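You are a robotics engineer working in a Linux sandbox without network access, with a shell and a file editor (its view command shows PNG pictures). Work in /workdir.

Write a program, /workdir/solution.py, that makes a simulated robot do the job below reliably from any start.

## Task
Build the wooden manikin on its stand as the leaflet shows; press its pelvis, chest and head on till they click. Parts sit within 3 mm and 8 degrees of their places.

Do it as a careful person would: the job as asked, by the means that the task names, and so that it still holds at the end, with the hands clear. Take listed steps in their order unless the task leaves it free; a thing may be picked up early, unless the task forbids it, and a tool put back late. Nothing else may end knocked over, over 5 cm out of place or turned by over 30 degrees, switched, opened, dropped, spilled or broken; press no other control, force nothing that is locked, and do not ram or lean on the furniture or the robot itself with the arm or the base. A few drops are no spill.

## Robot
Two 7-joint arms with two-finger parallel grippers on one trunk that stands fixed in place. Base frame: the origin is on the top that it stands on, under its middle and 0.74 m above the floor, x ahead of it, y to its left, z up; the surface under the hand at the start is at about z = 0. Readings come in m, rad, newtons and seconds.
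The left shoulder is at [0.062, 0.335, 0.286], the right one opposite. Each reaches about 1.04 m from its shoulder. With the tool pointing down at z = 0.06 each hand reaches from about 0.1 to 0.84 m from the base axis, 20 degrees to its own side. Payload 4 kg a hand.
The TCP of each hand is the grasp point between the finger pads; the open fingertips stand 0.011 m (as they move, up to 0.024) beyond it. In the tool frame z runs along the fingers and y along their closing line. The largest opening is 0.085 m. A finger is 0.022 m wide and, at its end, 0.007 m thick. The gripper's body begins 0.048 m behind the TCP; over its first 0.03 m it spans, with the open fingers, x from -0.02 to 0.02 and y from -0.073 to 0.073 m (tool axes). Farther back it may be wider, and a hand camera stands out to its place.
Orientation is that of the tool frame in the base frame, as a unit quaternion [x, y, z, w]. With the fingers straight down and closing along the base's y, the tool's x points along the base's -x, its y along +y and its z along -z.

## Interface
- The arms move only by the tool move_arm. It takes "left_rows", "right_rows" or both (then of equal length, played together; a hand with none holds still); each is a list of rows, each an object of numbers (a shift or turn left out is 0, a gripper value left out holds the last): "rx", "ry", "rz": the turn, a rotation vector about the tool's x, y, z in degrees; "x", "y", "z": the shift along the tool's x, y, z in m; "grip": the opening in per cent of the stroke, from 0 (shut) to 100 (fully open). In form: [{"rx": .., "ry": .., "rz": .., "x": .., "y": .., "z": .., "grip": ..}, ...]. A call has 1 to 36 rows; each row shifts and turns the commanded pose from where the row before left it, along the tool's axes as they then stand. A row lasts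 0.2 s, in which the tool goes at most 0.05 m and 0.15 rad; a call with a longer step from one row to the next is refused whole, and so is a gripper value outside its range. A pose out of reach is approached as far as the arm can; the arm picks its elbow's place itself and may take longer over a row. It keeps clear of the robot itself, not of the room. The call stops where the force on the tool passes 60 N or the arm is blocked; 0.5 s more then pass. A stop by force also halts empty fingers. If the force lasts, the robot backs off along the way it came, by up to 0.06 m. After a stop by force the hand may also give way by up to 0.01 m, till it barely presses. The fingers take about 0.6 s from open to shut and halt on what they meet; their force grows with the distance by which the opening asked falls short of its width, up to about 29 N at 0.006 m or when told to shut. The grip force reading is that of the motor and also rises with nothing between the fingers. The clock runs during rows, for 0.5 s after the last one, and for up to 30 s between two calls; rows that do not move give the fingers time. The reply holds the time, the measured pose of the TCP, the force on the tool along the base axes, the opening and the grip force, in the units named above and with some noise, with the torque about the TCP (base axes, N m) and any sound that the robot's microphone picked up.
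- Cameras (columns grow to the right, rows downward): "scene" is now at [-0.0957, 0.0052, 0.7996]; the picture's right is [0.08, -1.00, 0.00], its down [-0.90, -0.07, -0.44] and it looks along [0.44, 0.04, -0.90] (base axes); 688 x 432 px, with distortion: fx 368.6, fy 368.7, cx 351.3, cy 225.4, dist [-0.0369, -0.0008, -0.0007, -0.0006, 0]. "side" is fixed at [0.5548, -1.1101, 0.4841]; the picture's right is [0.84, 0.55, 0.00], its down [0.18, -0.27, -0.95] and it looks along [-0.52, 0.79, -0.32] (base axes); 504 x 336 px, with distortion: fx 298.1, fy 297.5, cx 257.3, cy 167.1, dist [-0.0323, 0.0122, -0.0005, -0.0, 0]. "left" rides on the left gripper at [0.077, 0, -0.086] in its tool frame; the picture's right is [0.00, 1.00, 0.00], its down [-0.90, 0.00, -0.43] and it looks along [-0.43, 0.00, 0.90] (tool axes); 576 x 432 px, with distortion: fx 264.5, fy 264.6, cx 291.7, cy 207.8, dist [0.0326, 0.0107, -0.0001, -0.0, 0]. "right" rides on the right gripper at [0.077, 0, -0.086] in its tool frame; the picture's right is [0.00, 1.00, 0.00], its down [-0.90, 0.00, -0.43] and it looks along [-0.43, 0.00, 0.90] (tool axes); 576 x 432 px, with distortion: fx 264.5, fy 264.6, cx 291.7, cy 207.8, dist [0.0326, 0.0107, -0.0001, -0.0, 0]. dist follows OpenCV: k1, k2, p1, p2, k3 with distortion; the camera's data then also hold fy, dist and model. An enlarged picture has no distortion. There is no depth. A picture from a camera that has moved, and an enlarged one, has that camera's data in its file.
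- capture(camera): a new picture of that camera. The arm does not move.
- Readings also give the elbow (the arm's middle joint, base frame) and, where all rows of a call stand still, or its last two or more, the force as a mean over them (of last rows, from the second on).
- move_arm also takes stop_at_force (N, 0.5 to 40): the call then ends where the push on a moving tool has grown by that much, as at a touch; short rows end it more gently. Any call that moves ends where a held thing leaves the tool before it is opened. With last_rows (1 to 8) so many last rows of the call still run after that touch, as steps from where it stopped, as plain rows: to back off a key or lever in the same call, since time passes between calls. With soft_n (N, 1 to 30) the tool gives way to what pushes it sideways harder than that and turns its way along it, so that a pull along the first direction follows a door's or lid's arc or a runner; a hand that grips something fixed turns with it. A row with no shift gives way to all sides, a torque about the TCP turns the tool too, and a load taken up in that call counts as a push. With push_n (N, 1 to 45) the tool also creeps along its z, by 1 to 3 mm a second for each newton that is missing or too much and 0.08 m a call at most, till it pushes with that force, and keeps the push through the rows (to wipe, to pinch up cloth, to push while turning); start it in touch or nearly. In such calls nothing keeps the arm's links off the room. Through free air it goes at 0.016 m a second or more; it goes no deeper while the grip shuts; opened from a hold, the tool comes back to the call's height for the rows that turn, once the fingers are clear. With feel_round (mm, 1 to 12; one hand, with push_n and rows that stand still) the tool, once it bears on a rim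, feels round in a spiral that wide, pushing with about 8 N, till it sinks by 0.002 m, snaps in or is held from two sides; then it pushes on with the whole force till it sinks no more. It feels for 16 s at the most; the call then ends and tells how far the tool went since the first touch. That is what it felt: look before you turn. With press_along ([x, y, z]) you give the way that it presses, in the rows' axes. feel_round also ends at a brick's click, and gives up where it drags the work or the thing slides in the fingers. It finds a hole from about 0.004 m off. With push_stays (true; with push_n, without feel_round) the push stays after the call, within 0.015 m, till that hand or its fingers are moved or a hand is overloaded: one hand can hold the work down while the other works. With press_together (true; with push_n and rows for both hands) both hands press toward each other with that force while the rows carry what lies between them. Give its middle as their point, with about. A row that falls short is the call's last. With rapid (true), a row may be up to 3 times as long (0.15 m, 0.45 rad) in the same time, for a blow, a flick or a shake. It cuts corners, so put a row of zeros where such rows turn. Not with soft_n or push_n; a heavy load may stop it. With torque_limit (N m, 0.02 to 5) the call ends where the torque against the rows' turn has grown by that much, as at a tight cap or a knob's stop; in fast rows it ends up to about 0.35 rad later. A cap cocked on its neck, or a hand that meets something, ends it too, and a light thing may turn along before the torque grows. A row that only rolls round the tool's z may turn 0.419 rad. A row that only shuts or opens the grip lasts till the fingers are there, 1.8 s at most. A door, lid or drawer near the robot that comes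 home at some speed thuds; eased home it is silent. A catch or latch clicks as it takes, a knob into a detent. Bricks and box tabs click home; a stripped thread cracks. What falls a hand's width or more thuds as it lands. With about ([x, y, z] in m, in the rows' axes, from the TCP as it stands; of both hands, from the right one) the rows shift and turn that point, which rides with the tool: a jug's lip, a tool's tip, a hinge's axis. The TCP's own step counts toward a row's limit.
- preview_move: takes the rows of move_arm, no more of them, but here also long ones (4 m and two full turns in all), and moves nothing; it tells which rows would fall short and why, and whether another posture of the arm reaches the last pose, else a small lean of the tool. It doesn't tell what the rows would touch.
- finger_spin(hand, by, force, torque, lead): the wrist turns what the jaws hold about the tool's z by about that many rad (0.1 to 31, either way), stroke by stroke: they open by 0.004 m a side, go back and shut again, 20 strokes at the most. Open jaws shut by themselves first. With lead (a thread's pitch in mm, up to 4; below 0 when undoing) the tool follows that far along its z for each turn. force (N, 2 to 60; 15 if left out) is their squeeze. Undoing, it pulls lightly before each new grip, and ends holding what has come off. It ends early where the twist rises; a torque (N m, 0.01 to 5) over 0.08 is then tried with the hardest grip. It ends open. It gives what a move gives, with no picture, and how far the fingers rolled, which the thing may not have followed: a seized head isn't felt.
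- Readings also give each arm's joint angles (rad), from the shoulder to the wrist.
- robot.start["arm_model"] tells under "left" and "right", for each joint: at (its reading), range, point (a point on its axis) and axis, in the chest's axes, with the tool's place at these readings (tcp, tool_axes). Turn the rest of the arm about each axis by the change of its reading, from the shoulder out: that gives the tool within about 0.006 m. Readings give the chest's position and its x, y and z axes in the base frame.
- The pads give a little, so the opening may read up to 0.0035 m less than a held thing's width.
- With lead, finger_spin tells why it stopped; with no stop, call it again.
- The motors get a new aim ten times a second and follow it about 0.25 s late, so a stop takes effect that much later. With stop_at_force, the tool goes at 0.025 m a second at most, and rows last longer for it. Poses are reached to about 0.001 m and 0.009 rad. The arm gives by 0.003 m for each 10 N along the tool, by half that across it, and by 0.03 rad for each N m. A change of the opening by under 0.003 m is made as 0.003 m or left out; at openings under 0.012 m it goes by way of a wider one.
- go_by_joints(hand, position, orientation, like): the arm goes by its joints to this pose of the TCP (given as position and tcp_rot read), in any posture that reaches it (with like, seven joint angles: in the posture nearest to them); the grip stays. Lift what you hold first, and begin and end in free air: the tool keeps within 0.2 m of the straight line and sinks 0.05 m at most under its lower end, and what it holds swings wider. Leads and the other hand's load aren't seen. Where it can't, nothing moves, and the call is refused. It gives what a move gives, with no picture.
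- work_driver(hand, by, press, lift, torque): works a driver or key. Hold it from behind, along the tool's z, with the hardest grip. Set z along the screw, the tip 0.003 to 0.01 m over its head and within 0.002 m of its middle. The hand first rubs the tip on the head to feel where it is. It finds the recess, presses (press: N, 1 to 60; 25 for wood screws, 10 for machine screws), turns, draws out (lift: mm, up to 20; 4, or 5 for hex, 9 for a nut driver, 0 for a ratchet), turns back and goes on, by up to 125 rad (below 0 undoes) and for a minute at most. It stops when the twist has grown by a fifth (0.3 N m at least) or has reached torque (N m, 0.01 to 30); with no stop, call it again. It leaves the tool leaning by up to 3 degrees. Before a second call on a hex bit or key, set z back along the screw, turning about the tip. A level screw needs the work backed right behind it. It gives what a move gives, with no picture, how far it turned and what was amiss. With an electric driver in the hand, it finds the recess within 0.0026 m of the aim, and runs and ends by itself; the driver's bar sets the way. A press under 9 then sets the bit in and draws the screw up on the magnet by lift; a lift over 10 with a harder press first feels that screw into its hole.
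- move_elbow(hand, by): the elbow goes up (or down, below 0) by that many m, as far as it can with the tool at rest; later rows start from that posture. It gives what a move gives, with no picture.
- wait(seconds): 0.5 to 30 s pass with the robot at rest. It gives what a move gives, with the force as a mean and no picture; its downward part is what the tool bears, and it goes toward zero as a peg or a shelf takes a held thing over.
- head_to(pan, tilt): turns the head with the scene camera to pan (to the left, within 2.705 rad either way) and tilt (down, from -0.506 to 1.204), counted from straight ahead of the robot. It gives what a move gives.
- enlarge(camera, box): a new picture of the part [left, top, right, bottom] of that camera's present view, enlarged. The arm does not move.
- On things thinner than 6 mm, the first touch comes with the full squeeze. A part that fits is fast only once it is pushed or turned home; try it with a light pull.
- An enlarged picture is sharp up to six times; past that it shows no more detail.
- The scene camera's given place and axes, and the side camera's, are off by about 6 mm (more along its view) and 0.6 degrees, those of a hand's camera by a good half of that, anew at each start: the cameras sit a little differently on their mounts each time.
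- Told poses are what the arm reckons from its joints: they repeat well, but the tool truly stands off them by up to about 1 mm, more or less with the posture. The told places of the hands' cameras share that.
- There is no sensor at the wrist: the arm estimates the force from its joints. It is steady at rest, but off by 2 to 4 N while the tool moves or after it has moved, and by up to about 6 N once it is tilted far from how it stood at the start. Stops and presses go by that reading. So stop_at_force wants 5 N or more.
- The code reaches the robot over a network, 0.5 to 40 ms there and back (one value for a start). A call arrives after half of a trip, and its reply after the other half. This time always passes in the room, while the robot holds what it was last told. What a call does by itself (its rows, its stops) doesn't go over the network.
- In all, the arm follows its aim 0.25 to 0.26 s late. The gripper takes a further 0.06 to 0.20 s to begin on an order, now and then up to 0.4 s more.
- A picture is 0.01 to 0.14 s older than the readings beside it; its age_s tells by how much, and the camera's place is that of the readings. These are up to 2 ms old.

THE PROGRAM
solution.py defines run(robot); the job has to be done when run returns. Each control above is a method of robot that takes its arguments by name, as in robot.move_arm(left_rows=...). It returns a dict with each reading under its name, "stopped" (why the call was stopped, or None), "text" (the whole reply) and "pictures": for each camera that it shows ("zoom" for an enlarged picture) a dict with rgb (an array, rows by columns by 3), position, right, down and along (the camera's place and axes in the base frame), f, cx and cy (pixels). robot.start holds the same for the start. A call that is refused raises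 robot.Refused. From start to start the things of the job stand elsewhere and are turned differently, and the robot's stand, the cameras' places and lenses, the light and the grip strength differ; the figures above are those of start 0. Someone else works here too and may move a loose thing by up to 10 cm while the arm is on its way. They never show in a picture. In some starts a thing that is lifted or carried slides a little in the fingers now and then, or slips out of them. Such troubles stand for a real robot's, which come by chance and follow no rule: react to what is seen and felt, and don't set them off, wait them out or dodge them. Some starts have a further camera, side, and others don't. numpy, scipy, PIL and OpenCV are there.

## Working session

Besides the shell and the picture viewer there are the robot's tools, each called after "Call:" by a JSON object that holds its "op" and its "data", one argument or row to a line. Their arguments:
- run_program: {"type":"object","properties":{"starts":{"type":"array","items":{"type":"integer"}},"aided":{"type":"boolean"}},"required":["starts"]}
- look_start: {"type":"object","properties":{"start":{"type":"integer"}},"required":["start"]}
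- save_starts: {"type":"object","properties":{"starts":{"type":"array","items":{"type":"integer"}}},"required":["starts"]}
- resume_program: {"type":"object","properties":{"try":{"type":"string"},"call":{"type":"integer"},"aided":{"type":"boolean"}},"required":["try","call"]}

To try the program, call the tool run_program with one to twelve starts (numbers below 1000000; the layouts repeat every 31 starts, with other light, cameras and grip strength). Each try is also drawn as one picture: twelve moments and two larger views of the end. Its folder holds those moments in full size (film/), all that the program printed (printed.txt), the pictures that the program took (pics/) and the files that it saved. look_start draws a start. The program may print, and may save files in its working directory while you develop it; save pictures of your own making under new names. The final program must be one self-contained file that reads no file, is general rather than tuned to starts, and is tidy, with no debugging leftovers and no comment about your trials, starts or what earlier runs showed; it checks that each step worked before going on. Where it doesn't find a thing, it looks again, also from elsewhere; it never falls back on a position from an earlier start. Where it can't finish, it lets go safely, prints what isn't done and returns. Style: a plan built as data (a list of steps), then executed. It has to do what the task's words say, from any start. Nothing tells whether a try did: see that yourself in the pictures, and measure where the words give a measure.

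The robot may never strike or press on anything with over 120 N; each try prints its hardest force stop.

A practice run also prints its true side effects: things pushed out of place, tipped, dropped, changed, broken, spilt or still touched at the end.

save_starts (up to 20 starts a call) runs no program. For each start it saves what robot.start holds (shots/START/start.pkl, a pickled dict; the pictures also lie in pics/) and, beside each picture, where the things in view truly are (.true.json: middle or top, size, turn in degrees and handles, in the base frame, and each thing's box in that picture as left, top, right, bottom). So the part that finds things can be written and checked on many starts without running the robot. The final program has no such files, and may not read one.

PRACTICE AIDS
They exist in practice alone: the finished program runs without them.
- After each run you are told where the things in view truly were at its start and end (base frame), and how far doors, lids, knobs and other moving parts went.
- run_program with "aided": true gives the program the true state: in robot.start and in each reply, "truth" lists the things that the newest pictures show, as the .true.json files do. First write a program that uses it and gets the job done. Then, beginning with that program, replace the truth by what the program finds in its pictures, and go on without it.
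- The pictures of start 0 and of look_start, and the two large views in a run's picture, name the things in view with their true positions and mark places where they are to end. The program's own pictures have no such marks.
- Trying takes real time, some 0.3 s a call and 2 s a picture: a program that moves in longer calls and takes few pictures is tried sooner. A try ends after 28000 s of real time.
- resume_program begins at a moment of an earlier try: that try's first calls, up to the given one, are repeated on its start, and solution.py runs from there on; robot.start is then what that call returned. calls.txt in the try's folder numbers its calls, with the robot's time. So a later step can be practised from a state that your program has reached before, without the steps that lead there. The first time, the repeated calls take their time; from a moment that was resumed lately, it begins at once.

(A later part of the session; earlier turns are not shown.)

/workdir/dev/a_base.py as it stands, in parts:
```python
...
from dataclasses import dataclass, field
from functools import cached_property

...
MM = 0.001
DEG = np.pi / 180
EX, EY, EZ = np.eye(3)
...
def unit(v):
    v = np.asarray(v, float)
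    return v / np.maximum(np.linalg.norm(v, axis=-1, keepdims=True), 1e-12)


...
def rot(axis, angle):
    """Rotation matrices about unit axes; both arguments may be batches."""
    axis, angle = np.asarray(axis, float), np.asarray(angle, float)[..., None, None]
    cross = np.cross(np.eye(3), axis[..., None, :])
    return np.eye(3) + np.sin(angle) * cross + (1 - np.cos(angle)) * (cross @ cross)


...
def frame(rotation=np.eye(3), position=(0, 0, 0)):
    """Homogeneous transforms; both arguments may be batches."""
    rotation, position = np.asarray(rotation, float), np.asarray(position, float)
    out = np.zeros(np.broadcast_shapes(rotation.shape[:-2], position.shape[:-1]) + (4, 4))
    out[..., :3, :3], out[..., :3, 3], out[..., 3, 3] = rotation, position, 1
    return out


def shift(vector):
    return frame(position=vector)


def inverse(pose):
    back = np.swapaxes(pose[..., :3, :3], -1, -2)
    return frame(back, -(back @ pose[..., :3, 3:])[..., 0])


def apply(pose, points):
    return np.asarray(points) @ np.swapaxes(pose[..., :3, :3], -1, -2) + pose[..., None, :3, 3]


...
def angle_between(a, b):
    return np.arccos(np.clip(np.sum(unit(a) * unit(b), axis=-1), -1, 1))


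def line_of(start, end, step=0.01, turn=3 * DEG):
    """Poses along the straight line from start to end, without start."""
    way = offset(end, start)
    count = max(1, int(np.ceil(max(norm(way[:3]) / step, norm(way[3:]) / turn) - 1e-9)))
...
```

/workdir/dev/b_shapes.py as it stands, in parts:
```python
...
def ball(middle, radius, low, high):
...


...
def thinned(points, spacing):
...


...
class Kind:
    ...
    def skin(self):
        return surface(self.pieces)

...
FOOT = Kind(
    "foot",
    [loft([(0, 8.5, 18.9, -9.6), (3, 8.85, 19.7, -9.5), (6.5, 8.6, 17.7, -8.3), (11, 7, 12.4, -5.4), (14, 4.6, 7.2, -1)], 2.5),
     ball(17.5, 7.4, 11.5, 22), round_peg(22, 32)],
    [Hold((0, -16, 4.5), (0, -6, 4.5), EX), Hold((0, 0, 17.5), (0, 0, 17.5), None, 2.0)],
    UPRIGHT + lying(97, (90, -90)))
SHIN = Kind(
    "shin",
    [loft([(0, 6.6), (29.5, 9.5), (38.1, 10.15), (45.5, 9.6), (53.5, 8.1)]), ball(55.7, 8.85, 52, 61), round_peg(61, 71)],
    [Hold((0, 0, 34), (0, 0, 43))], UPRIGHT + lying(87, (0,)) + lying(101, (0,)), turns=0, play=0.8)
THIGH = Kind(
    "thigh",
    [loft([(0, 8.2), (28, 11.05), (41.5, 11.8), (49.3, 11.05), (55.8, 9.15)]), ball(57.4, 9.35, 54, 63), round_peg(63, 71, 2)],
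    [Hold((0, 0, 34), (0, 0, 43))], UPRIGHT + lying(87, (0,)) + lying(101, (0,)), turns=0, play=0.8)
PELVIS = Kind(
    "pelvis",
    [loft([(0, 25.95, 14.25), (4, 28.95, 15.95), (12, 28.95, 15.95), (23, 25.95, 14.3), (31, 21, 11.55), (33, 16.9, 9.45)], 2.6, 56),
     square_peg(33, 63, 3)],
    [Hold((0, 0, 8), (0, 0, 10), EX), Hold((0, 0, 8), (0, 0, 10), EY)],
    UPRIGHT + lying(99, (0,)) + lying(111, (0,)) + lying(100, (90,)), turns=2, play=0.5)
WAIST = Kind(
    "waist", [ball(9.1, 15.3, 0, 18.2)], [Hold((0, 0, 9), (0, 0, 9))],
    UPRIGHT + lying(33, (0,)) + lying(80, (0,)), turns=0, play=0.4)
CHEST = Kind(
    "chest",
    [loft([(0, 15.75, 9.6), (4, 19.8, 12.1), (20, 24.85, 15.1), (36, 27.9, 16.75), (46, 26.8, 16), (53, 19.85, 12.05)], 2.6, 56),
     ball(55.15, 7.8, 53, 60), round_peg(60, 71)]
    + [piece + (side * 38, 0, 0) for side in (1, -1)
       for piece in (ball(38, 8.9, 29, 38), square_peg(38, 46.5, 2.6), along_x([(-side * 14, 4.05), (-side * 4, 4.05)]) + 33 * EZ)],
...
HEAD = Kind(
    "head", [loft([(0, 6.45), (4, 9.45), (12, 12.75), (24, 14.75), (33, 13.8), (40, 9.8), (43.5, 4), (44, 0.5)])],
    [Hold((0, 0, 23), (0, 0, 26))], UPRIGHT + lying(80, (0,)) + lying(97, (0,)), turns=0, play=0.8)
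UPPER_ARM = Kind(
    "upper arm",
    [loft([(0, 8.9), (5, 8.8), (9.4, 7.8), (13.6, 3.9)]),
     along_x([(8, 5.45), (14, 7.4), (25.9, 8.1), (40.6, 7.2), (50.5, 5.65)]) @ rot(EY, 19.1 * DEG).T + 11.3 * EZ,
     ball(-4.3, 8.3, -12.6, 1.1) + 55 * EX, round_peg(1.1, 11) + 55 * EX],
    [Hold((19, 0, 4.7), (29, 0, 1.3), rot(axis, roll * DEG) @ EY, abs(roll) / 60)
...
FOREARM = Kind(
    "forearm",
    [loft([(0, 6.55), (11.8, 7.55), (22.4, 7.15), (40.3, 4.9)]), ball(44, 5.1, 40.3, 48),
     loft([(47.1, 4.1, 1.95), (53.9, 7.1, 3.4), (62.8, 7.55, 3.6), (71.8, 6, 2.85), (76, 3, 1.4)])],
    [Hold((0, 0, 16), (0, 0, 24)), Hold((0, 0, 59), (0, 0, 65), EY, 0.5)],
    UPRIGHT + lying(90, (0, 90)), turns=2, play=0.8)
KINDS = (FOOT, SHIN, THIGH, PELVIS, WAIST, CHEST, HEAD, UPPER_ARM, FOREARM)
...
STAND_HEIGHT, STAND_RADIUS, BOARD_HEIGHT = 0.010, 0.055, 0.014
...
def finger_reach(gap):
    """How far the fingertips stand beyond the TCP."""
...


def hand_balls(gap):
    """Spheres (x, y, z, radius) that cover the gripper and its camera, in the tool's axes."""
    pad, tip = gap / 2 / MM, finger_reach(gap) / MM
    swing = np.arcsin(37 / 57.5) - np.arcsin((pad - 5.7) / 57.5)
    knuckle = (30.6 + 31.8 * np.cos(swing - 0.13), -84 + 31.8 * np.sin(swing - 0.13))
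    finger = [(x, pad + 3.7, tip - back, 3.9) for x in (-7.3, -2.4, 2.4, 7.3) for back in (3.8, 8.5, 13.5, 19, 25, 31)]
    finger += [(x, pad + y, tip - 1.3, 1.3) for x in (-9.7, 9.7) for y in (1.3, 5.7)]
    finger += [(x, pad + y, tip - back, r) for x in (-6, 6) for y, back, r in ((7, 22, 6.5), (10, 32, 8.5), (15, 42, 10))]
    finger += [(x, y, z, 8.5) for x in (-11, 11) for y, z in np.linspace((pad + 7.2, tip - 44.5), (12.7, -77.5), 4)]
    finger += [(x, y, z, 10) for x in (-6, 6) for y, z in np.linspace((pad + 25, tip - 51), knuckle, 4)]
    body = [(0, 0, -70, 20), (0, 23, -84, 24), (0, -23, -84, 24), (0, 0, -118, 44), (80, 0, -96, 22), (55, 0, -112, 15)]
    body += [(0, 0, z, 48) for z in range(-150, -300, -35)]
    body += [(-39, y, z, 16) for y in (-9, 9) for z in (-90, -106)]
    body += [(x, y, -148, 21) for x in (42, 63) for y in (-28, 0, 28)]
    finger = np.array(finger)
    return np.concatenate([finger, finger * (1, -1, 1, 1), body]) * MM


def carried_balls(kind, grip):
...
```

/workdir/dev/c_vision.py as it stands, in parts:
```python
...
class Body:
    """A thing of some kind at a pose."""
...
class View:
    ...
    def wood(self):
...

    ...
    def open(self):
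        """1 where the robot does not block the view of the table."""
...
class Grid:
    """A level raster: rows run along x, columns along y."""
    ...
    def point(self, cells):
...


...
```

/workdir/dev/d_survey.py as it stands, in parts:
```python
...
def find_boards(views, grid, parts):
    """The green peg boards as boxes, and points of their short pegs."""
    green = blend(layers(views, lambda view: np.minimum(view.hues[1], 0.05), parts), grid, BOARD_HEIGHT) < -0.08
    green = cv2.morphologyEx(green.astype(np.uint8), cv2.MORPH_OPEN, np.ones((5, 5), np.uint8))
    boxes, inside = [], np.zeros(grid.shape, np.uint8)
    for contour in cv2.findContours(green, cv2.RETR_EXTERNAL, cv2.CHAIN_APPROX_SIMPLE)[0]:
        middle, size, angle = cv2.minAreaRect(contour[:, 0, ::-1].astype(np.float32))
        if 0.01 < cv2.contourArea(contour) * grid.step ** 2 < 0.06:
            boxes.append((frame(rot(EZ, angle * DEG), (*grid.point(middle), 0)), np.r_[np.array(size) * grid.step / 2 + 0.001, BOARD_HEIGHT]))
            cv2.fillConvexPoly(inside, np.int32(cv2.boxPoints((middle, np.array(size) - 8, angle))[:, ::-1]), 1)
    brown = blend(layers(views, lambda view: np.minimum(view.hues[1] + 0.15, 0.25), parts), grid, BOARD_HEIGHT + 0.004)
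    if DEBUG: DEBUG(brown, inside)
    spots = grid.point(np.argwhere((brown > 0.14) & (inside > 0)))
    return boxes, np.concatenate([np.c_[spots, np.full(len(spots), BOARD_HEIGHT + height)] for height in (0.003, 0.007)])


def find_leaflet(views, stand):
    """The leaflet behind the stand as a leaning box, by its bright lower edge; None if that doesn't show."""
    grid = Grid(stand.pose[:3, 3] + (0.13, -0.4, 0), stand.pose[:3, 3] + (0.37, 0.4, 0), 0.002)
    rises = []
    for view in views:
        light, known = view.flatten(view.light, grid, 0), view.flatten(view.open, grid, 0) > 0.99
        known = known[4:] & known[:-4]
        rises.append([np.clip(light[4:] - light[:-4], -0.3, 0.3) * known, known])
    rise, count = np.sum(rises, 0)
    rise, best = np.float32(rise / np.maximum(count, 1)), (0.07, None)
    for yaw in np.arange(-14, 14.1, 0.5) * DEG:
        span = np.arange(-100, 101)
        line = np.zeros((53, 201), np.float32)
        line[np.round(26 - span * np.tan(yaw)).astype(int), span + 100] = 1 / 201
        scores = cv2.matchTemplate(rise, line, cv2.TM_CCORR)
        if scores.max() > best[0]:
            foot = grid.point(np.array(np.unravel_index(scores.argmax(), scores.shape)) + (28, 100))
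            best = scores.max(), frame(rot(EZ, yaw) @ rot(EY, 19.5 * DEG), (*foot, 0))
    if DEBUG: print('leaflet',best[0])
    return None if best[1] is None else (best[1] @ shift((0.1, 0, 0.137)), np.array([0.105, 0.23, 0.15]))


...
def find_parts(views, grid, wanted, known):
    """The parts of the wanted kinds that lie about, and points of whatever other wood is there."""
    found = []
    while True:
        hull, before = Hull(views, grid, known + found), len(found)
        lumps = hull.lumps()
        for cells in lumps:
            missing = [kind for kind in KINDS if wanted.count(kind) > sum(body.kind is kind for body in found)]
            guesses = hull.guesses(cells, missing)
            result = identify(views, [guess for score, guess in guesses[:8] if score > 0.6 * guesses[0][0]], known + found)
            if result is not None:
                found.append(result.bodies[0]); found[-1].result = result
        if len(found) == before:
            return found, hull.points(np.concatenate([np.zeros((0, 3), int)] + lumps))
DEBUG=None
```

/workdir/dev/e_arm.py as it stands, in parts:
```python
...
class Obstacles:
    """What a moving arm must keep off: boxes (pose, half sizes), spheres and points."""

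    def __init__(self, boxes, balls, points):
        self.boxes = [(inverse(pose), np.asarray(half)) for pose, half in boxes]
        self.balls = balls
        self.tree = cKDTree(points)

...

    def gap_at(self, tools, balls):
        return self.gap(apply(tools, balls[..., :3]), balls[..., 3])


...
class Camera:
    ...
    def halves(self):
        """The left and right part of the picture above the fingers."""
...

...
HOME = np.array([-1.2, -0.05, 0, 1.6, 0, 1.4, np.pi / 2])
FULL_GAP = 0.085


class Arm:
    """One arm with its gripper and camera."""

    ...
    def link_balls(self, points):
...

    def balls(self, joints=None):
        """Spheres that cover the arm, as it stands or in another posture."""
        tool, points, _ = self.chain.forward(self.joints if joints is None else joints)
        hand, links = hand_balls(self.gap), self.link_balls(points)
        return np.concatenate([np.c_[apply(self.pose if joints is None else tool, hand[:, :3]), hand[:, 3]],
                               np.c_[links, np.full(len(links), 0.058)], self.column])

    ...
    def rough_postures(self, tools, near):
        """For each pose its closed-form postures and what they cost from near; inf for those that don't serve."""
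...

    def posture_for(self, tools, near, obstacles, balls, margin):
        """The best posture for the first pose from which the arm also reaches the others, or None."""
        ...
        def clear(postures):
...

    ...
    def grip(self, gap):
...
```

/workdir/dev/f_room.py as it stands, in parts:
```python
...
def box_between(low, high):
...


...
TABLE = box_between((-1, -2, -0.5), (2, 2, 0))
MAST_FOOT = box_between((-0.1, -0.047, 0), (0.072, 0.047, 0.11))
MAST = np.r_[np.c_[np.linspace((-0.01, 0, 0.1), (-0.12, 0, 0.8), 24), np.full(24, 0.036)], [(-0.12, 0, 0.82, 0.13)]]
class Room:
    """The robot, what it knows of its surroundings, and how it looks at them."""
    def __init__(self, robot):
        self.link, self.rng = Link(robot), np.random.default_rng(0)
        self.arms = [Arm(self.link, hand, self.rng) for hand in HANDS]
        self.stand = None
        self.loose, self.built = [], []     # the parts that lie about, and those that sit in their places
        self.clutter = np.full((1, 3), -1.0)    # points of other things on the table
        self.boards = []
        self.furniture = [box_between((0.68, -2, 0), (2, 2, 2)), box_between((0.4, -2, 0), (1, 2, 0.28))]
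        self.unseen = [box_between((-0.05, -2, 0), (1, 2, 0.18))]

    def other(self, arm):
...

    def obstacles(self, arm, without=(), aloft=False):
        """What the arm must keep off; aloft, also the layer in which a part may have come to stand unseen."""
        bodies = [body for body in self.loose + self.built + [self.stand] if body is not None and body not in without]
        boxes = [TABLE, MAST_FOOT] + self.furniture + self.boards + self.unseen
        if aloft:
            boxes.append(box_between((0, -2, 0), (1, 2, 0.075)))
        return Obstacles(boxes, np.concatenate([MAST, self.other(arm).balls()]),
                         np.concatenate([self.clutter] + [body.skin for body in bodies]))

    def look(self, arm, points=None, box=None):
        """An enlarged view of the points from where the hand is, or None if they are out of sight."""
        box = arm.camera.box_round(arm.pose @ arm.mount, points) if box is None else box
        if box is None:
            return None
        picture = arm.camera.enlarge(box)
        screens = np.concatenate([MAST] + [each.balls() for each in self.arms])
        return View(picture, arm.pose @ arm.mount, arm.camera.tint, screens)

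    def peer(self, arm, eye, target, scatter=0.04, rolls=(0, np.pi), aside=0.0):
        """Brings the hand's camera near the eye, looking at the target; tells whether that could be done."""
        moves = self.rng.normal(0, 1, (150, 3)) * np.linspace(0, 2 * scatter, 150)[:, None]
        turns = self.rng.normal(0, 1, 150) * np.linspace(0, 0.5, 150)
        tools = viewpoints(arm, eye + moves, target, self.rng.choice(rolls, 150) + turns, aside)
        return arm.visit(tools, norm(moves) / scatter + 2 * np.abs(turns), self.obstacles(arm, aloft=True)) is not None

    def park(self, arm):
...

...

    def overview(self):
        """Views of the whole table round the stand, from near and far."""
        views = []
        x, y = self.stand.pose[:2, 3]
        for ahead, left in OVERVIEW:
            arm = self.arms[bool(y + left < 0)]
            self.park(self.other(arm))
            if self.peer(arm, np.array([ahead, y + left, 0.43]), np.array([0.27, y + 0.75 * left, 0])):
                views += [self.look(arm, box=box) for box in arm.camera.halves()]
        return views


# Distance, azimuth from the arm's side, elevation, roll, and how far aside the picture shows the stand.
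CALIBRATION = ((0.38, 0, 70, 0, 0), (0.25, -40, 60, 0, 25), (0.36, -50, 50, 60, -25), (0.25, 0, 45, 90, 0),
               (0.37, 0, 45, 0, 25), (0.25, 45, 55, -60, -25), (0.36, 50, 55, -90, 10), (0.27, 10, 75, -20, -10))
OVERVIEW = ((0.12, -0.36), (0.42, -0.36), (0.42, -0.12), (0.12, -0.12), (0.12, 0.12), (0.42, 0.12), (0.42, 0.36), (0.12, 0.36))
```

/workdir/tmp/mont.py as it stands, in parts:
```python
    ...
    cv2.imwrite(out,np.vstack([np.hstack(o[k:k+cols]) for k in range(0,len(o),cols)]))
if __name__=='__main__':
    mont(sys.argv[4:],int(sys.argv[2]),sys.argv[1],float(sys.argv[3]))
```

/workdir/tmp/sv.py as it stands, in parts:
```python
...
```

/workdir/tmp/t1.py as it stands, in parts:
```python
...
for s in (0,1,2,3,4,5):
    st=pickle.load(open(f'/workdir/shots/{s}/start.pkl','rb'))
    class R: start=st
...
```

View /workdir/tmp/o.png

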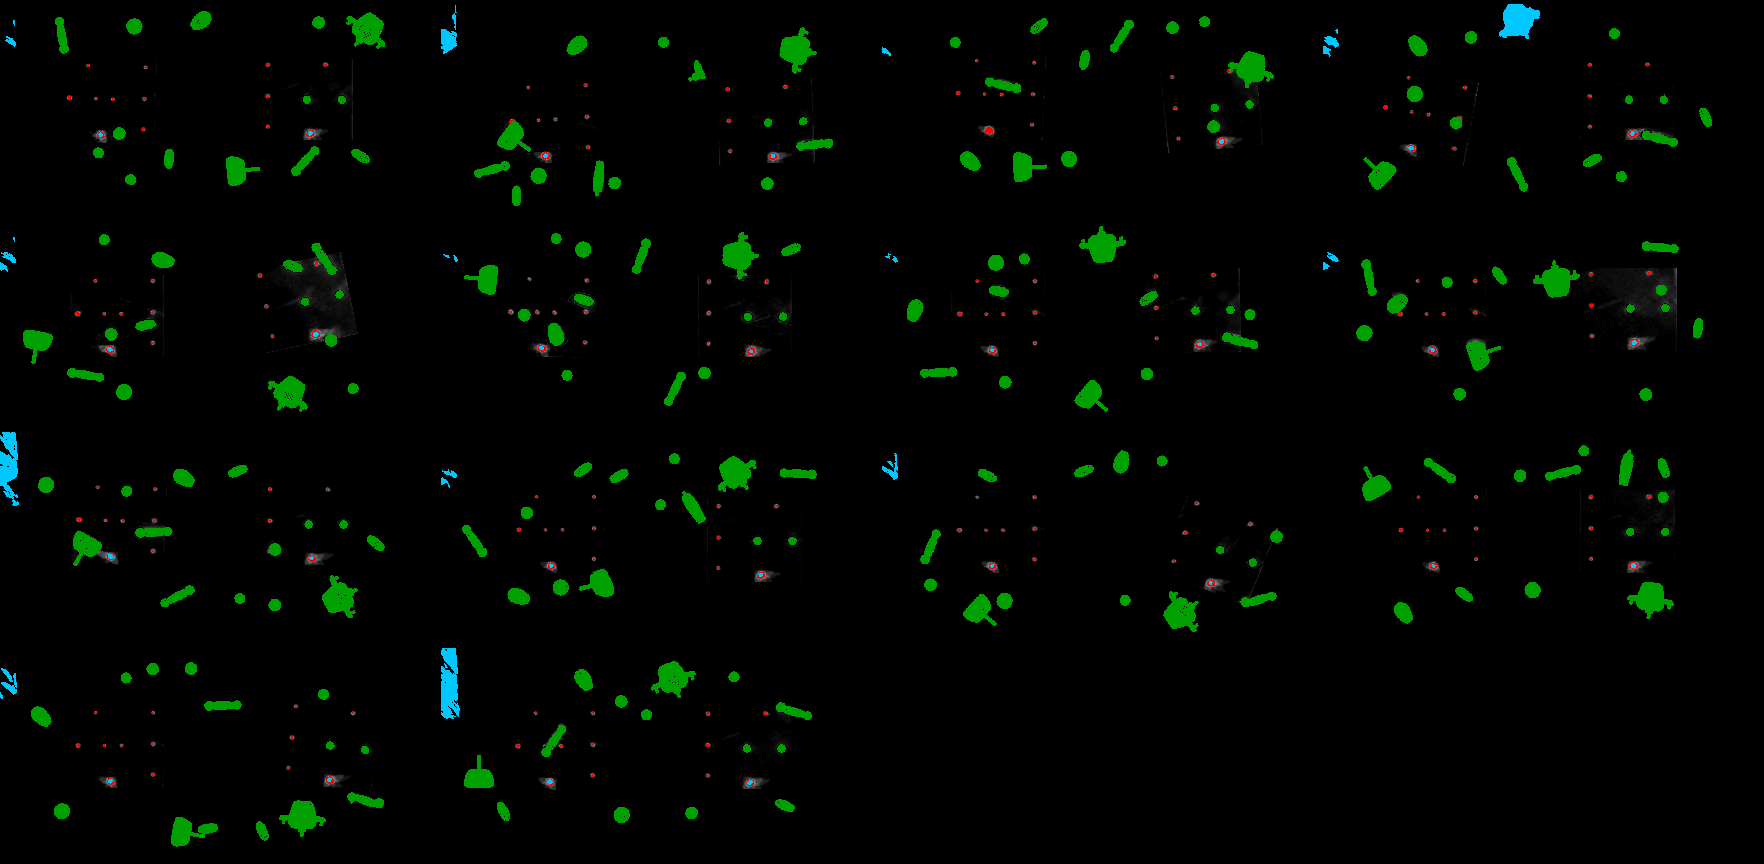

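```bash
cd /workdir/dev; python - <<'E'
s=open('d_survey.py').read()
a=s.index("    if DEBUG: DEBUG(brown, inside)"); b=s.index("def find_leaflet(")
s=s[:a]+'''    labels, count = ndimage.label((brown > 0.14) & (inside > 0))
    points = [np.zeros((0, 3))]
    for spots in (grid.point(np.argwhere(labels == i + 1)) for i in range(count)):
        top = 0.028 if 22 < len(spots) < 90 else 0.007
        points += [np.c_[spots, np.full(len(spots), BOARD_HEIGHT + height)] for height in np.arange(top, 0, -0.0035)]
    return boxes, np.concatenate(points)


'''+s[b:]
s=s.replace('"""The green peg boards as boxes, and points of their short pegs."""','"""The green peg boards as boxes, and points of their short pegs and their thick post."""')
s=s.replace("    if DEBUG: print('leaflet',best[0])\n","").replace("DEBUG=None\n","").replace("; found[-1].result = result","")
open('d_survey.py','w').write(s)

s=open('f_room.py').read()
a=s.index("    def overview(self):"); b=s.index("# Distance, azimuth")
s=s[:a]+'''    def overview(self):
        """Views of the whole table round the stand, from near and far."""
        views = []
        y = self.stand.pose[1, 3]
        for ahead, left in OVERVIEW:
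            arm = self.arms[bool(y + left < 0)]
            self.park(self.other(arm))
            if self.peer(arm, np.array([ahead, y + left, 0.49]), np.array([0.25, y + 0.9 * left, 0])):
                views += [self.look(arm, box=box) for box in arm.camera.halves()]
        return views

    def survey(self, wanted):
        """Finds the parts that lie about, and what stands round them."""
        views = self.overview()
        y = self.stand.pose[1, 3]
        grid = Grid((0.04, y - 0.47), (0.52, y + 0.42), 0.002)
        self.loose, wood = find_parts(views, grid, wanted, self.built)
        self.boards, pegs = find_boards(views, grid, self.loose + self.built)
        self.clutter = np.concatenate([wood[wood[:, 1] < y + 0.38], pegs])
        leaflet = find_leaflet(views, self.stand)
        self.unseen = [self.unseen[-1] if leaflet is None else leaflet]


'''+s[b:]
a=s.index("    def obstacles(self"); b=s.index("    def look(self")
s=s[:a]+'''    def ground(self):
        return Obstacles([TABLE] + self.boards, points=self.disc())

    def things(self, arm, without=(), extra=(), parked=False):
        """Everything but the ground that an arm must keep off, with the other arm as it stands or parked."""
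        bodies = [body for body in self.loose + self.built + list(extra) if body not in without]
        points = [self.clutter] + [body.skin for body in bodies]
        if self.stand is not None:
            points.append(self.stand.skin[self.stand.skin[:, 2] > STAND_HEIGHT + 0.001])
        balls = np.concatenate([MAST, self.other(arm).balls(HOME if parked else None)])
        return Obstacles([MAST_FOOT] + self.furniture + self.unseen, balls, np.concatenate(points))

    def disc(self):
        return self.stand.skin[self.stand.skin[:, 2] < STAND_HEIGHT + 0.001]

    def airspace(self, arm, parked=False):
        """The bounds for long moves, which also keep out of the layer in which a part may have come to stand unseen."""
        return self.things(arm, parked=parked).plus([box_between((-0.05, -2, -1), (2, 2, 0.075))])

'''+s[b:]
s=s.replace("self.obstacles(arm, aloft=True)","self.airspace(arm)")
s=s.replace("self.clutter = np.full((1, 3), -1.0)    #","self.clutter = np.zeros((0, 3))     #")
s=s.replace("OVERVIEW = ((0.12, -0.36), (0.42, -0.36), (0.42, -0.12), (0.12, -0.12), (0.12, 0.12), (0.42, 0.12), (0.42, 0.36), (0.12, 0.36))",
"OVERVIEW = ((0.12, -0.34), (0.4, -0.34), (0.4, -0.12), (0.12, -0.12), (0.12, 0.12), (0.4, 0.12), (0.4, 0.34), (0.12, 0.34))")
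open('f_room.py','w').write(s)

s=open('e_arm.py').read()
a=s.index("    def __init__(self, boxes, balls, points):"); b=s.index("    def gap_at(")
s=s[:a]+'''    def __init__(self, boxes, balls=np.zeros((0, 4)), points=np.zeros((0, 3))):
        self.boxes, self.balls, self.tree = boxes, balls, cKDTree(points, balanced_tree=False, compact_nodes=False)

    def plus(self, boxes=(), balls=np.zeros((0, 4))):
        more = copy(self)
        more.boxes, more.balls = self.boxes + list(boxes), np.concatenate([self.balls, balls])
        return more

    def gap(self, centres, radii, enough=0.03):
        """The least free distance round each set of spheres, counted up to what is enough."""
        flat = centres.reshape(-1, 3)
        radii = np.broadcast_to(radii, centres.shape[:-1]).ravel()
        near = np.empty(len(flat))
        for group, largest in ((radii <= 0.012, 0.012), (radii > 0.012, 0.06)):
            near[group] = self.tree.query(flat[group], eps=0.02, distance_upper_bound=largest + enough)[0]
        bound = radii.max() + enough
        low, high = flat.min(0) - bound, flat.max(0) + bound
        for pose, half in self.boxes:
            if (np.abs(pose[:3, 3] - (low + high) / 2) < np.abs(pose[:3, :3]) @ half + (high - low) / 2).all():
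                x, y, z = np.abs(pose[:3, :3].T @ (flat - pose[:3, 3]).T) - half[:, None]
                outside = np.sqrt(np.maximum(x, 0) ** 2 + np.maximum(y, 0) ** 2 + np.maximum(z, 0) ** 2)
                near = np.minimum(near, outside + np.minimum(np.maximum(np.maximum(x, y), z), 0))
        close = self.balls[((self.balls[:, :3] + self.balls[:, 3:] > low) & (self.balls[:, :3] - self.balls[:, 3:] < high)).all(1)]
        if len(close):
            near = np.minimum(near, (cdist(close[:, :3], flat) - close[:, 3:]).min(0))
        return np.minimum((near - radii).reshape(centres.shape[:-1]).min(-1), enough)

'''+s[b:]
s=s.replace('''    def gap_at(self, tools, balls):
        return self.gap(apply(tools, balls[..., :3]), balls[..., 3])''','''    def gap_at(self, tools, balls, enough=0.03):
        return self.gap(apply(tools, balls[..., :3]), balls[..., 3], enough)''')
s=s.replace('''        hand, links = hand_balls(self.gap), self.link_balls(points)
        return np.concatenate([np.c_[apply(self.pose if''','''        hand, links = hand_balls(self.gap) if fine else HAND_BULK, self.link_balls(points)
        return np.concatenate([np.c_[apply(self.pose if''').replace("def balls(self, joints=None):","def balls(self, joints=None, fine=False):")
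s=s.replace("FULL_GAP = 0.085\n",'''FULL_GAP = 0.085
HAND_BULK = np.array([(0, y, z, r) for y, z, r in ((0, 0.005, 0.025), (0.036, 0, 0.026), (-0.036, 0, 0.026), (0.045, -0.045, 0.034),
                                                   (-0.045, -0.045, 0.034), (0, -0.04, 0.03))]
                     + [ball for ball in hand_balls(FULL_GAP) if ball[3] > 0.012])
''')
open('e_arm.py','w').write(s)
s=open('f_room.py').read()
s=s.replace("[each.balls() for each in self.arms]","[each.balls(fine=True) for each in self.arms]")
open('f_room.py','w').write(s)

s=open('b_shapes.py').read()
s=s.replace('''def hand_balls(gap):
    """Spheres (x, y, z, radius) that cover the gripper and its camera, in the tool's axes."""
    pad, tip = gap / 2 / MM, finger_reach(gap) / MM
''','''def hand_balls(gap):
    """Spheres (x, y, z, radius) that cover the gripper and its camera, in the tool's axes."""
    return hand_balls_at(round(min(max(gap, 0), 0.085) / MM * 2) / 2)


@cache
def hand_balls_at(gap_mm):
    pad, tip = gap_mm / 2, finger_reach(gap_mm * MM) / MM
''')
open('b_shapes.py','w').write(s)
s=open('a_base.py').read().replace("import cached_property","import cache, cached_property"); open('a_base.py','w').write(s)
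E
cat > g_plan.py <<'E'
from f_room import *


# ---------------------------------------------------------------- choosing a grasp

PAD_WIDTH, PAD_LENGTH = 0.022, 0.037
SAFE_HEIGHT = 0.10


def raised(pose, height):
    return shift(np.multiply.outer(height, EZ)) @ pose


def aloft(tool, balls, least=0.01):
    """The pose over this one from which long moves can start."""
    return raised(tool, max(SAFE_HEIGHT - np.min(apply(tool, balls[:, :3])[:, 2] - balls[:, 3]), least))


def way_in(tool, balls, back):
    """From the free air down, and then along the fingers to the pose."""
    stage = tool @ shift(-back * EZ)
    return [aloft(stage, balls), stage, tool]


def swept(way):
    return np.concatenate([way[:1]] + [line_of(a, b, 0.008) for a, b in zip(way, way[1:])])


def symmetries(kind):
    count = kind.turns or 24
    return frame(rot(EZ, np.arange(count) * 2 * np.pi / count))


def shortfall(value, wish, scale):
    return (np.maximum(wish - value, 0) / scale) ** 2


def lean(tools):
    return angle_between(tools[..., :3, 2], -EZ)


def sample_grips(part, rng, count):
    """Random ways to pinch a part from above or aslant: its poses in the tool's axes, its widths, and their costs."""
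    kind = part.kind
    holds = [kind.holds[i] for i in rng.integers(len(kind.holds), size=count)]
    start, end = (np.array([getattr(hold, name) for hold in holds]) * MM for name in ("start", "end"))
    spot = start + rng.random((count, 1)) * (end - start)
    down = -part.pose[2, :3]
    across = np.cross(EZ, down + rng.normal(0, 0.12, (count, 3)))
    closing = unit([any_way if hold.closing is None else hold.closing for hold, any_way in zip(holds, across)])
    closing *= rng.choice((-1, 1), (count, 1))
    along = rot(closing, rng.uniform(-75, 75, count) * DEG) @ unit(down - closing * (closing @ down)[:, None])[..., None]
    axes = np.stack([np.cross(closing, along[..., 0]), closing, along[..., 0]], -1)
    bite, aside = rng.uniform(0.002, 0.014, count), rng.triangular(-0.008, 0, 0.008, count)
    local = (thinned(kind.skin, 0.0035).astype(np.float32) - np.float32(spot)[:, None]) @ np.float32(axes)
    x, y, z = np.moveaxis(local, -1, 0)
    between = (np.abs(x - aside[:, None]) < PAD_WIDTH / 2) & (np.abs(z - bite[:, None] + PAD_LENGTH / 2) < PAD_LENGTH / 2)
    width = 2 * np.max(np.abs(y) * between, 1).astype(float)
    meant = 2 * np.max(np.abs(y) * (np.hypot(x, z) < 0.005), 1)
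    origin = spot + (axes @ np.c_[aside, 0 * bite, bite - finger_reach(np.minimum(width, FULL_GAP))][..., None])[..., 0]
    cost = np.array([hold.cost for hold in holds]) + shortfall(np.minimum(bite, PAD_WIDTH / 2 - np.abs(aside)), 0.008, 0.004)
    good = (width < meant + 0.0025) & (width < 0.07) & (np.abs(closing @ down) < 0.6)
    return inverse(frame(axes, origin))[good], width[good], cost[good]


def tightness(things, ground, tools, balls):
    """The cost of passing so near to other things and to the ground; inf where it is too near."""
    free, height = things.gap_at(tools, balls, 0.007), ground.gap_at(tools, balls, 0.003)
    cost = shortfall(free, 0.007, 0.003) + shortfall(height, 0.003, 0.002)
    return np.where((free > 0.001) & (height > 0.001), cost, np.inf)


def best_opening(things, ground, tools, widths):
    """For each pose the opening that leaves the most room, and its cost."""
    gaps, costs = np.zeros(len(tools)), np.full(len(tools), np.inf)
    open_ones = np.arange(len(tools))
    for room in (0.0025, 0.0045, 0.007):
        if len(open_ones):
            cost = tightness(things, ground, tools[open_ones], np.array([hand_balls(width + 2 * room) for width in widths[open_ones]]))
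            better = cost < costs[open_ones]
            open_ones = open_ones[better]
            gaps[open_ones], costs[open_ones] = widths[open_ones] + 2 * room, cost[better]
    return gaps, costs


@dataclass
class Target:
    """Where a part is to go: its pose there, and from how high above it comes straight down."""
    pose: np.ndarray
    rise: float


@dataclass
class Delivery:
    """How a held part gets to its target, and the hand away from it."""
    pose: np.ndarray            # the part's, turned as suits the hand
    way: list                   # of the tool, to where the part hovers over its place
    posture: np.ndarray         # at the way's start
    gap: float                  # the opening that lets it go
    cost: float


@dataclass
class Grasp:
    arm: Arm
    part: Body
    grip: np.ndarray            # the part's pose in the tool's axes
    width: float
    gap: float                  # the opening with which the hand comes
    posture: np.ndarray         # at the start of its way in
    cost: float


class Planner:
    """Chooses how one arm takes a part and brings it to a target."""

    def __init__(self, room, arm, part, target, parked=True):
        self.room, self.arm, self.part, self.target = room, arm, part, target
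        self.ground = room.ground()
        self.before = room.things(arm, parked=parked)
        self.carrying = room.things(arm, without=[part], parked=parked)
        self.after = room.things(arm, without=[part], extra=[Body(part.kind, target.pose)] if part.kind.turns != 1 or True else [], parked=parked)
        self.poses = target.pose @ symmetries(part.kind)

    def reach_cost(self, tools):
        cost = np.full(len(tools), np.inf)
        downward = lean(tools) < 100 * DEG
        if downward.any():
            cost[downward] = self.arm.rough_postures(tools[downward], READY)[1].min(1)
        return cost + shortfall(-lean(tools), -45 * DEG, 40 * DEG)

    def deliveries(self, grips, widths, costs, most):
        """The cheapest pairs of a grip and a turn of the part at which the hand has room: (cost, grip's index, pose, opening)."""
        tools = (self.poses[None] @ inverse(grips)[:, None]).reshape(-1, 4, 4)
        which, turn = np.divmod(np.arange(len(tools)), len(self.poses))
        costs = costs[which] + self.reach_cost(tools)
        order, found = np.argsort(costs)[:np.isfinite(costs).sum()], []
        for first in range(0, min(len(order), 2000), 100):
            batch = order[first:first + 100]
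            gaps, tight = best_opening(self.after, self.ground, tools[batch], widths[which[batch]])
            found += [(costs[i] + more, which[i], self.poses[turn[i]], gap) for i, gap, more in zip(batch, gaps, tight) if more < np.inf]
            if len(found) >= most:
                break
        return sorted(found, key=lambda entry: entry[0])

    def delivery(self, grip, width, pose, gap):
        """The delivery with this grip and turn if its whole way is clear, else None."""
        hand, load = hand_balls(width), carried_balls(self.part.kind, grip)
        both, tool = np.concatenate([hand, load]), pose @ inverse(grip)
        way = way_in(raised(tool, self.target.rise), both, 0.06)
        out = way_in(tool, hand_balls(gap), 0.05)
        cost = max(tightness(self.carrying, self.ground, swept(way + [tool]), hand).max(),
                   tightness(self.after, self.ground, swept(out), hand_balls(gap)).max())
        if cost == np.inf or self.carrying.gap_at(swept(way), load).min() < 0.003:
            return None
        posture = self.arm.posture_for(np.array(way + out), READY, self.carrying, hand[hand[:, 3] > 0.012], 0.004)
        if posture is None or self.carrying.gap_at(np.array([way[0], out[0]]), both).min() < 0.012:
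            return None
        return Delivery(pose, way, posture, gap, cost)

    def deliver(self, grip, width):
        """The best delivery of a part that is in the hand already, or None."""
        for _, _, pose, gap in self.deliveries(grip[None], np.array([width]), np.zeros(1), 24):
            found = self.delivery(grip, width, pose, gap)
            if found is not None:
                return found
        return None

    def pickup(self, grip, width, gap):
        """The posture from which the hand gets to this grip and away with the part, or None."""
        tool, hand = self.part.pose @ inverse(grip), hand_balls(gap)
        way = way_in(tool, hand, 0.045)
        both = np.concatenate([hand_balls(width), carried_balls(self.part.kind, grip)])
        lift = [tool, aloft(tool, both)]
        if (tightness(self.before, self.ground, swept(way), hand).max() == np.inf
                or self.carrying.gap_at(swept(lift), hand_balls(width)).min() < 0.001
                or min(self.before.gap_at(way[0], hand), self.carrying.gap_at(lift[1], both)) < 0.012):
            return None
        return self.arm.posture_for(np.array(way + lift), READY, self.carrying, hand[hand[:, 3] > 0.012], 0.004)

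    def grasp(self, count):
        """The best grasp that allows a delivery, or None."""
        grips, widths, costs = sample_grips(self.part, self.room.rng, count)
        tools = self.part.pose @ inverse(grips)
        tips = apply(tools, [(x, y, 0.02) for x in (-0.01, 0.01) for y in (-0.005, 0.005)])[..., 2].min(1)
        fits = (tips > 0) & (lean(self.poses[0] @ inverse(grips)) < 100 * DEG)
        grips, widths, costs, tools = grips[fits], widths[fits], costs[fits], tools[fits]
        costs = costs + self.reach_cost(tools)
        keep = np.argsort(costs)[:min(np.isfinite(costs).sum(), count // 4)]
        gaps, tight = best_opening(self.before, self.ground, tools[keep], widths[keep])
        costs = costs[keep] + tight
        best = np.argsort(costs)[:min(np.isfinite(costs).sum(), count // (1 + len(self.poses) // 2))]
        grips, widths, gaps = grips[keep][best], widths[keep][best], gaps[best]
        postures = {}
        for cost, i, pose, gap in self.deliveries(grips, widths, costs[best], 60)[:40]:
            if i not in postures:
                postures[i] = self.pickup(grips[i], widths[i], gaps[i])
            if postures[i] is not None and self.delivery(grips[i], widths[i], pose, gap) is not None:
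                return Grasp(self.arm, self.part, grips[i], widths[i], gaps[i], postures[i], cost)
        return None
E
python - <<'E'
s=open('/workdir/dev/e_arm.py').read()
s=s.replace("FULL_GAP = 0.085\n","READY = np.array([0.3, 0.3, 0, 1.7, 0, 1.1, np.pi / 2])\nFULL_GAP = 0.085\n",1)
open('/workdir/dev/e_arm.py','w').write(s)
E
cd ../tmp; cat > p1.py <<'E'
from sv import *
from g_plan import *
import os
W=[FOOT,SHIN,THIGH,UPPER_ARM,FOREARM]*2+[PELVIS,WAIST,CHEST,HEAD]
def getroom(s):
    st=pickle.load(open(f'/workdir/shots/{s}/start.pkl','rb'))
    class R: start=st
    room=Room(R); V,room.stand=load(s)
    x,y=room.stand.pose[:2,3]
    room.furniture = [box_between((x + 0.47, -2, 0), (2, 2, 2)), box_between((-1, y + 0.97, 0), (2, 2, 2)),box_between((-0.05, -2, 0), (1, y - 0.47, 0.16)),box_between((0.42, -2, 0), (1, y - 0.47, 0.28))]
    fn=f'/workdir/tmp/room{s}.pkl'
    if not os.path.exists(fn):
        room.overview=lambda:V; room.survey(W)
        pickle.dump(([(KINDS.index(b.kind),b.pose) for b in room.loose],room.boards,room.clutter,room.unseen),open(fn,'wb'))
    L,room.boards,room.clutter,room.unseen=pickle.load(open(fn,'rb'))
    room.loose=[Body(KINDS[k],p) for k,p in L]
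    return room
STEPS=[(FOOT,17,0,6.5),(FOOT,-17,0,6.5),(SHIN,17,22,10),(SHIN,-17,22,10),(THIGH,17,83,10),(THIGH,-17,83,10),(PELVIS,0,146,16),(WAIST,0,179,30),(CHEST,0,197,12),(HEAD,0,257,11),(UPPER_ARM,38,235,8.5),(UPPER_ARM,-38,235,8.5),(FOREARM,93,236,10),(FOREARM,-93,236,10)]
if __name__=='__main__':
  for s in map(int,sys.argv[1:]):
    room=getroom(s); o=[]; t0=time.time()
    for kind,x,z,peg in STEPS:
        pose=room.stand.pose@frame(rot(EZ,np.pi*(kind is UPPER_ARM and x<0)),(x*MM,0,z*MM))
        T=Target(pose,(peg+5)*MM); t=time.time()
        G=[Planner(room,a,p,T).grasp(1200) for p in room.loose if p.kind is kind for a in room.arms]
        G=sorted([g for g in G if g],key=lambda g:g.cost)
        if G:
            g=G[0]; o.append('%s:%s%.1f/%d'%(kind.name[:4],g.arm.hand[0],g.cost,np.degrees(lean(g.part.pose@inverse(g.grip))))); room.loose.remove(g.part)
        else:
            o.append(kind.name[:4]+':NONE'); room.loose.remove([p for p in room.loose if p.kind is kind][0])
        room.built.append(Body(kind,pose))
    print(s,'%.0fs'%(time.time()-t0),' '.join(o),flush=True)
E
python p1.py 1 3
```

```text
1 9s foot:l6.0/37 foot:NONE shin:r0.7/8 shin:r1.0/24 thig:r0.5/11 thig:l1.1/28 pelv:l3.7/37 wais:l0.6/5 ches:l3.8/33 head:r1.0/18 uppe:l1.4/5 uppe:l2.0/10 fore:r0.5/15 fore:l0.6/13
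3 6s foot:l5.0/28 foot:l9.9/23 shin:r1.0/32 shin:l0.9/27 thig:l0.9/52 thig:l0.7/13 pelv:l3.8/4 wais:l1.8/1 ches:NONE head:l1.3/36 uppe:l1.5/3 uppe:l4.8/12 fore:l0.6/47 fore:l0.8/34
```

```bash
cd /workdir/dev; python - <<'E'
s=open('g_plan.py').read()
s=s.replace('''    local = (thinned(kind.skin''','''    tips = spot + (axes @ np.c_[aside, 0 * bite, bite][..., None])[..., 0]
    sunk = tips @ down + np.abs(down @ axes[..., :2]) @ (PAD_WIDTH / 2, 0.012) - np.max(kind.corners @ down)
    lift = np.maximum(sunk + rng.uniform(0.0015, 0.003, count), 0)
    aside, bite = aside - lift * (axes[..., 0] @ down), bite - lift * (axes[..., 2] @ down)
    local = (thinned(kind.skin''')
s=s.replace('''good = (width < meant + 0.0025) &''','''good = (bite > 0.001) & (np.abs(aside) < 0.009) & (width < meant + 0.0025) &''')
s=s.replace('''[Body(part.kind, target.pose)] if part.kind.turns != 1 or True else []''','[Body(part.kind, target.pose)]')
s=s.replace('''        tips = apply(tools, [(x, y, 0.02) for x in (-0.01, 0.01) for y in (-0.005, 0.005)])[..., 2].min(1)
        fits = (tips > 0) & (lean(self.poses[0] @ inverse(grips)) < 100 * DEG)
''','''        fits = lean(self.poses[0] @ inverse(grips)) < 100 * DEG
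''')
s=s.replace("across = np.cross(EZ, down + rng.normal(0, 0.12, (count, 3)))","across = np.cross(EZ, down + rng.normal(0, 0.08, (count, 3)))")
open('g_plan.py','w').write(s)
E
cd ../tmp; python p1.py 1 2 3 4 5 6 7 > a.txt & python p1.py 8 9 10 11 12 13 14 > b.txt; wait; cat a.txt b.txt
```

```text
1 10s foot:NONE foot:l6.2/29 shin:r0.7/11 shin:r0.9/26 thig:r0.5/10 thig:l1.0/31 pelv:l3.4/51 wais:l0.5/0 ches:l4.0/24 head:r1.1/12 uppe:l1.0/1 uppe:l1.6/4 fore:r0.6/15 fore:l0.6/9
2 5s foot:NONE foot:NONE shin:l0.7/20 shin:NONE thig:l0.8/29 thig:l1.0/14 pelv:r1.1/47 wais:r1.0/1 ches:r2.1/26 head:r1.0/12 uppe:NONE uppe:NONE fore:l0.7/7 fore:l0.7/9
3 7s foot:NONE foot:l4.8/29 shin:r0.9/43 shin:l0.9/9 thig:l0.9/32 thig:l0.7/10 pelv:l3.7/4 wais:l1.3/13 ches:NONE head:l1.2/36 uppe:l1.4/3 uppe:l3.7/11 fore:l0.6/25 fore:l0.7/34
8 7s foot:NONE foot:NONE shin:r0.8/21 shin:l0.8/25 thig:l0.7/54 thig:l0.9/30 pelv:NONE wais:l1.1/11 ches:l5.2/33 head:l1.8/16 uppe:l0.8/5 uppe:l1.5/3 fore:l0.5/37 fore:l0.6/29
9 8s foot:l6.3/39 foot:NONE shin:l0.5/28 shin:r0.8/21 thig:l0.6/18 thig:NONE pelv:NONE wais:l0.6/0 ches:l2.1/22 head:l0.7/35 uppe:r1.0/5 uppe:r3.8/11 fore:l0.5/8 fore:l0.5/9
10 6s foot:NONE foot:NONE shin:r0.9/30 shin:l0.7/34 thig:l0.8/48 thig:l4.0/2 pelv:NONE wais:l1.3/14 ches:l7.0/36 head:l1.1/44 uppe:l1.4/4 uppe:l1.9/4 fore:l0.5/37 fore:l0.6/29
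11 9s foot:NONE foot:NONE shin:r0.6/13 shin:r0.7/21 thig:r0.7/18 thig:r0.6/27 pelv:NONE wais:r0.6/0 ches:l2.4/22 head:r0.8/17 uppe:r1.2/5 uppe:NONE fore:l0.7/19 fore:l0.7/9
12 6s foot:r5.9/37 foot:l8.4/61 shin:r0.8/16 shin:l0.7/23 thig:r0.9/36 thig:l1.5/22 pelv:NONE wais:l2.4/45 ches:NONE head:l1.1/36 uppe:l1.0/5 uppe:l1.5/2 fore:l0.5/37 fore:l0.6/29
13 8s foot:NONE foot:NONE shin:l0.6/23 shin:r0.6/23 thig:r0.5/9 thig:NONE pelv:NONE wais:r1.3/24 ches:l4.1/24 head:l0.7/37 uppe:r0.8/4 uppe:NONE fore:r0.6/28 fore:l0.6/9
14 6s foot:NONE foot:l5.6/29 shin:r0.9/37 shin:l0.8/27 thig:r1.1/36 thig:l0.8/10 pelv:l1.2/43 wais:l1.1/13 ches:l3.2/22 head:l1.4/16 uppe:l1.7/12 uppe:l4.7/21 fore:l0.5/37 fore:l0.7/34Traceback (most recent call last):
  File "/workdir/tmp/p1.py", line 30, in <module>
    o.append(kind.name[:4]+':NONE'); room.loose.remove([p for p in room.loose if p.kind is kind][0])
                                                       ~~~~~~~~~~~~~~~~~~~~~~~~~~~~~~~~~~~~~~~~~^^^
IndexError: list index out of range
```

```bash
cd /workdir/tmp; rm room4.pkl; cat > p2.py <<'E'
from p1 import *
import g_plan, collections
s=int(sys.argv[1]); k=int(sys.argv[2])
room=getroom(s)
for kind,x,z,peg in STEPS[:k]:
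    pose=room.stand.pose@frame(rot(EZ,np.pi*(kind is UPPER_ARM and x<0)),(x*MM,0,z*MM))
    room.loose.remove([p for p in room.loose if p.kind is kind][0]); room.built.append(Body(kind,pose))
kind,x,z,peg=STEPS[k]
pose=room.stand.pose@frame(rot(EZ,np.pi*(kind is UPPER_ARM and x<0)),(x*MM,0,z*MM)); T=Target(pose,(peg+5)*MM)
C=collections.Counter()
def tr(fr,ev,arg):
    if fr.f_code.co_name in('pickup','delivery','grasp','deliveries'):
        def loc(fr,ev,arg):
            if ev=='return':
                n=fr.f_code.co_name; L=fr.f_locals
                if n=='grasp': print('   fits',L['fits'].sum(),'of',len(L['fits']),'keep',len(L['keep']),'tight ok',np.isfinite(L['tight']).sum(),np.sort(L['costs'])[:3])
                elif n=='deliveries': print('   deliveries',len(L['order']),len(arg))
                else: C[n,fr.f_lineno,arg is not None,('cost',L['cost']<np.inf) if 'cost' in L else '', L.get('posture') is not None]+=1
            return loc
        return loc
for p in room.loose:
    if p.kind is kind:
        for a in room.arms:
            print(p.middle,p.pose[:3,2],p.pose[:3,1],a.hand); C.clear()
            P=Planner(room,a,p,T); sys.settrace(tr); g=P.grasp(1200); sys.settrace(None); print('  ',dict(C),g and g.cost)
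E
python p2.py 8 0; python p2.py 8 6; python p2.py 12 8; grep -n "return" ../dev/g_plan.py | sed -n '14,30p'
```

```text
[0.362 0.506 0.016] [-0.01  -0.003  1.   ] [0.809 0.588 0.01 ] left
   deliveries 16 0
   fits 242 of 242 keep 183 tight ok 59 [2.937 2.981 3.041]
   {} None
[0.362 0.506 0.016] [-0.01  -0.003  1.   ] [0.809 0.588 0.01 ] right
   deliveries 3 0
   fits 242 of 242 keep 18 tight ok 3 [5.092 5.396 5.895]
   {} None
[0.257 0.109 0.016] [0.011 0.005 1.   ] [-0.989  0.147  0.01 ] left
   deliveries 12 0
   fits 264 of 264 keep 160 tight ok 115 [2.707 2.724 2.785]
   {} None
[0.257 0.109 0.016] [0.011 0.005 1.   ] [-0.989  0.147  0.01 ] right
   deliveries 3 0
   fits 282 of 282 keep 279 tight ok 207 [2.22  2.262 2.361]
   {} None
[0.208 0.534 0.026] [ 0.324 -0.936 -0.138] [ 0.005  0.148 -0.989] left
   deliveries 0 0
   fits 283 of 568 keep 21 tight ok 0 [inf inf inf]
   {} None
[0.208 0.534 0.026] [ 0.324 -0.936 -0.138] [ 0.005  0.148 -0.989] right
   deliveries 0 0
   fits 309 of 601 keep 150 tight ok 0 [inf inf inf]
   {} None
[0.143 0.206 0.015] [-0.986  0.119  0.114] [-0.105  0.073 -0.992] left
   deliveries 6 6
   fits 57 of 111 keep 5 tight ok 3 [5.053 6.058 6.115]
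   {('pickup', 183, False, '', False): 1, ('pickup', 183, True, '', False): 1, ('delivery', 163, True, ('cost', np.True_), True): 1} 6.355886633380391
[0.143 0.206 0.015] [-0.986  0.119  0.114] [-0.105  0.073 -0.992] right
   deliveries 0 0
   fits 66 of 132 keep 66 tight ok 36 [0.382 0.493 0.505]
   {} None
162:            return None
163:        return Delivery(pose, way, posture, gap, cost)
170:                return found
171:        return None
182:            return None
183:        return self.arm.posture_for(np.array(way + lift), READY, self.carrying, hand[hand[:, 3] > 0.012], 0.004)
202:                return Grasp(self.arm, self.part, grips[i], widths[i], gaps[i], postures[i], cost)
203:        return None
```

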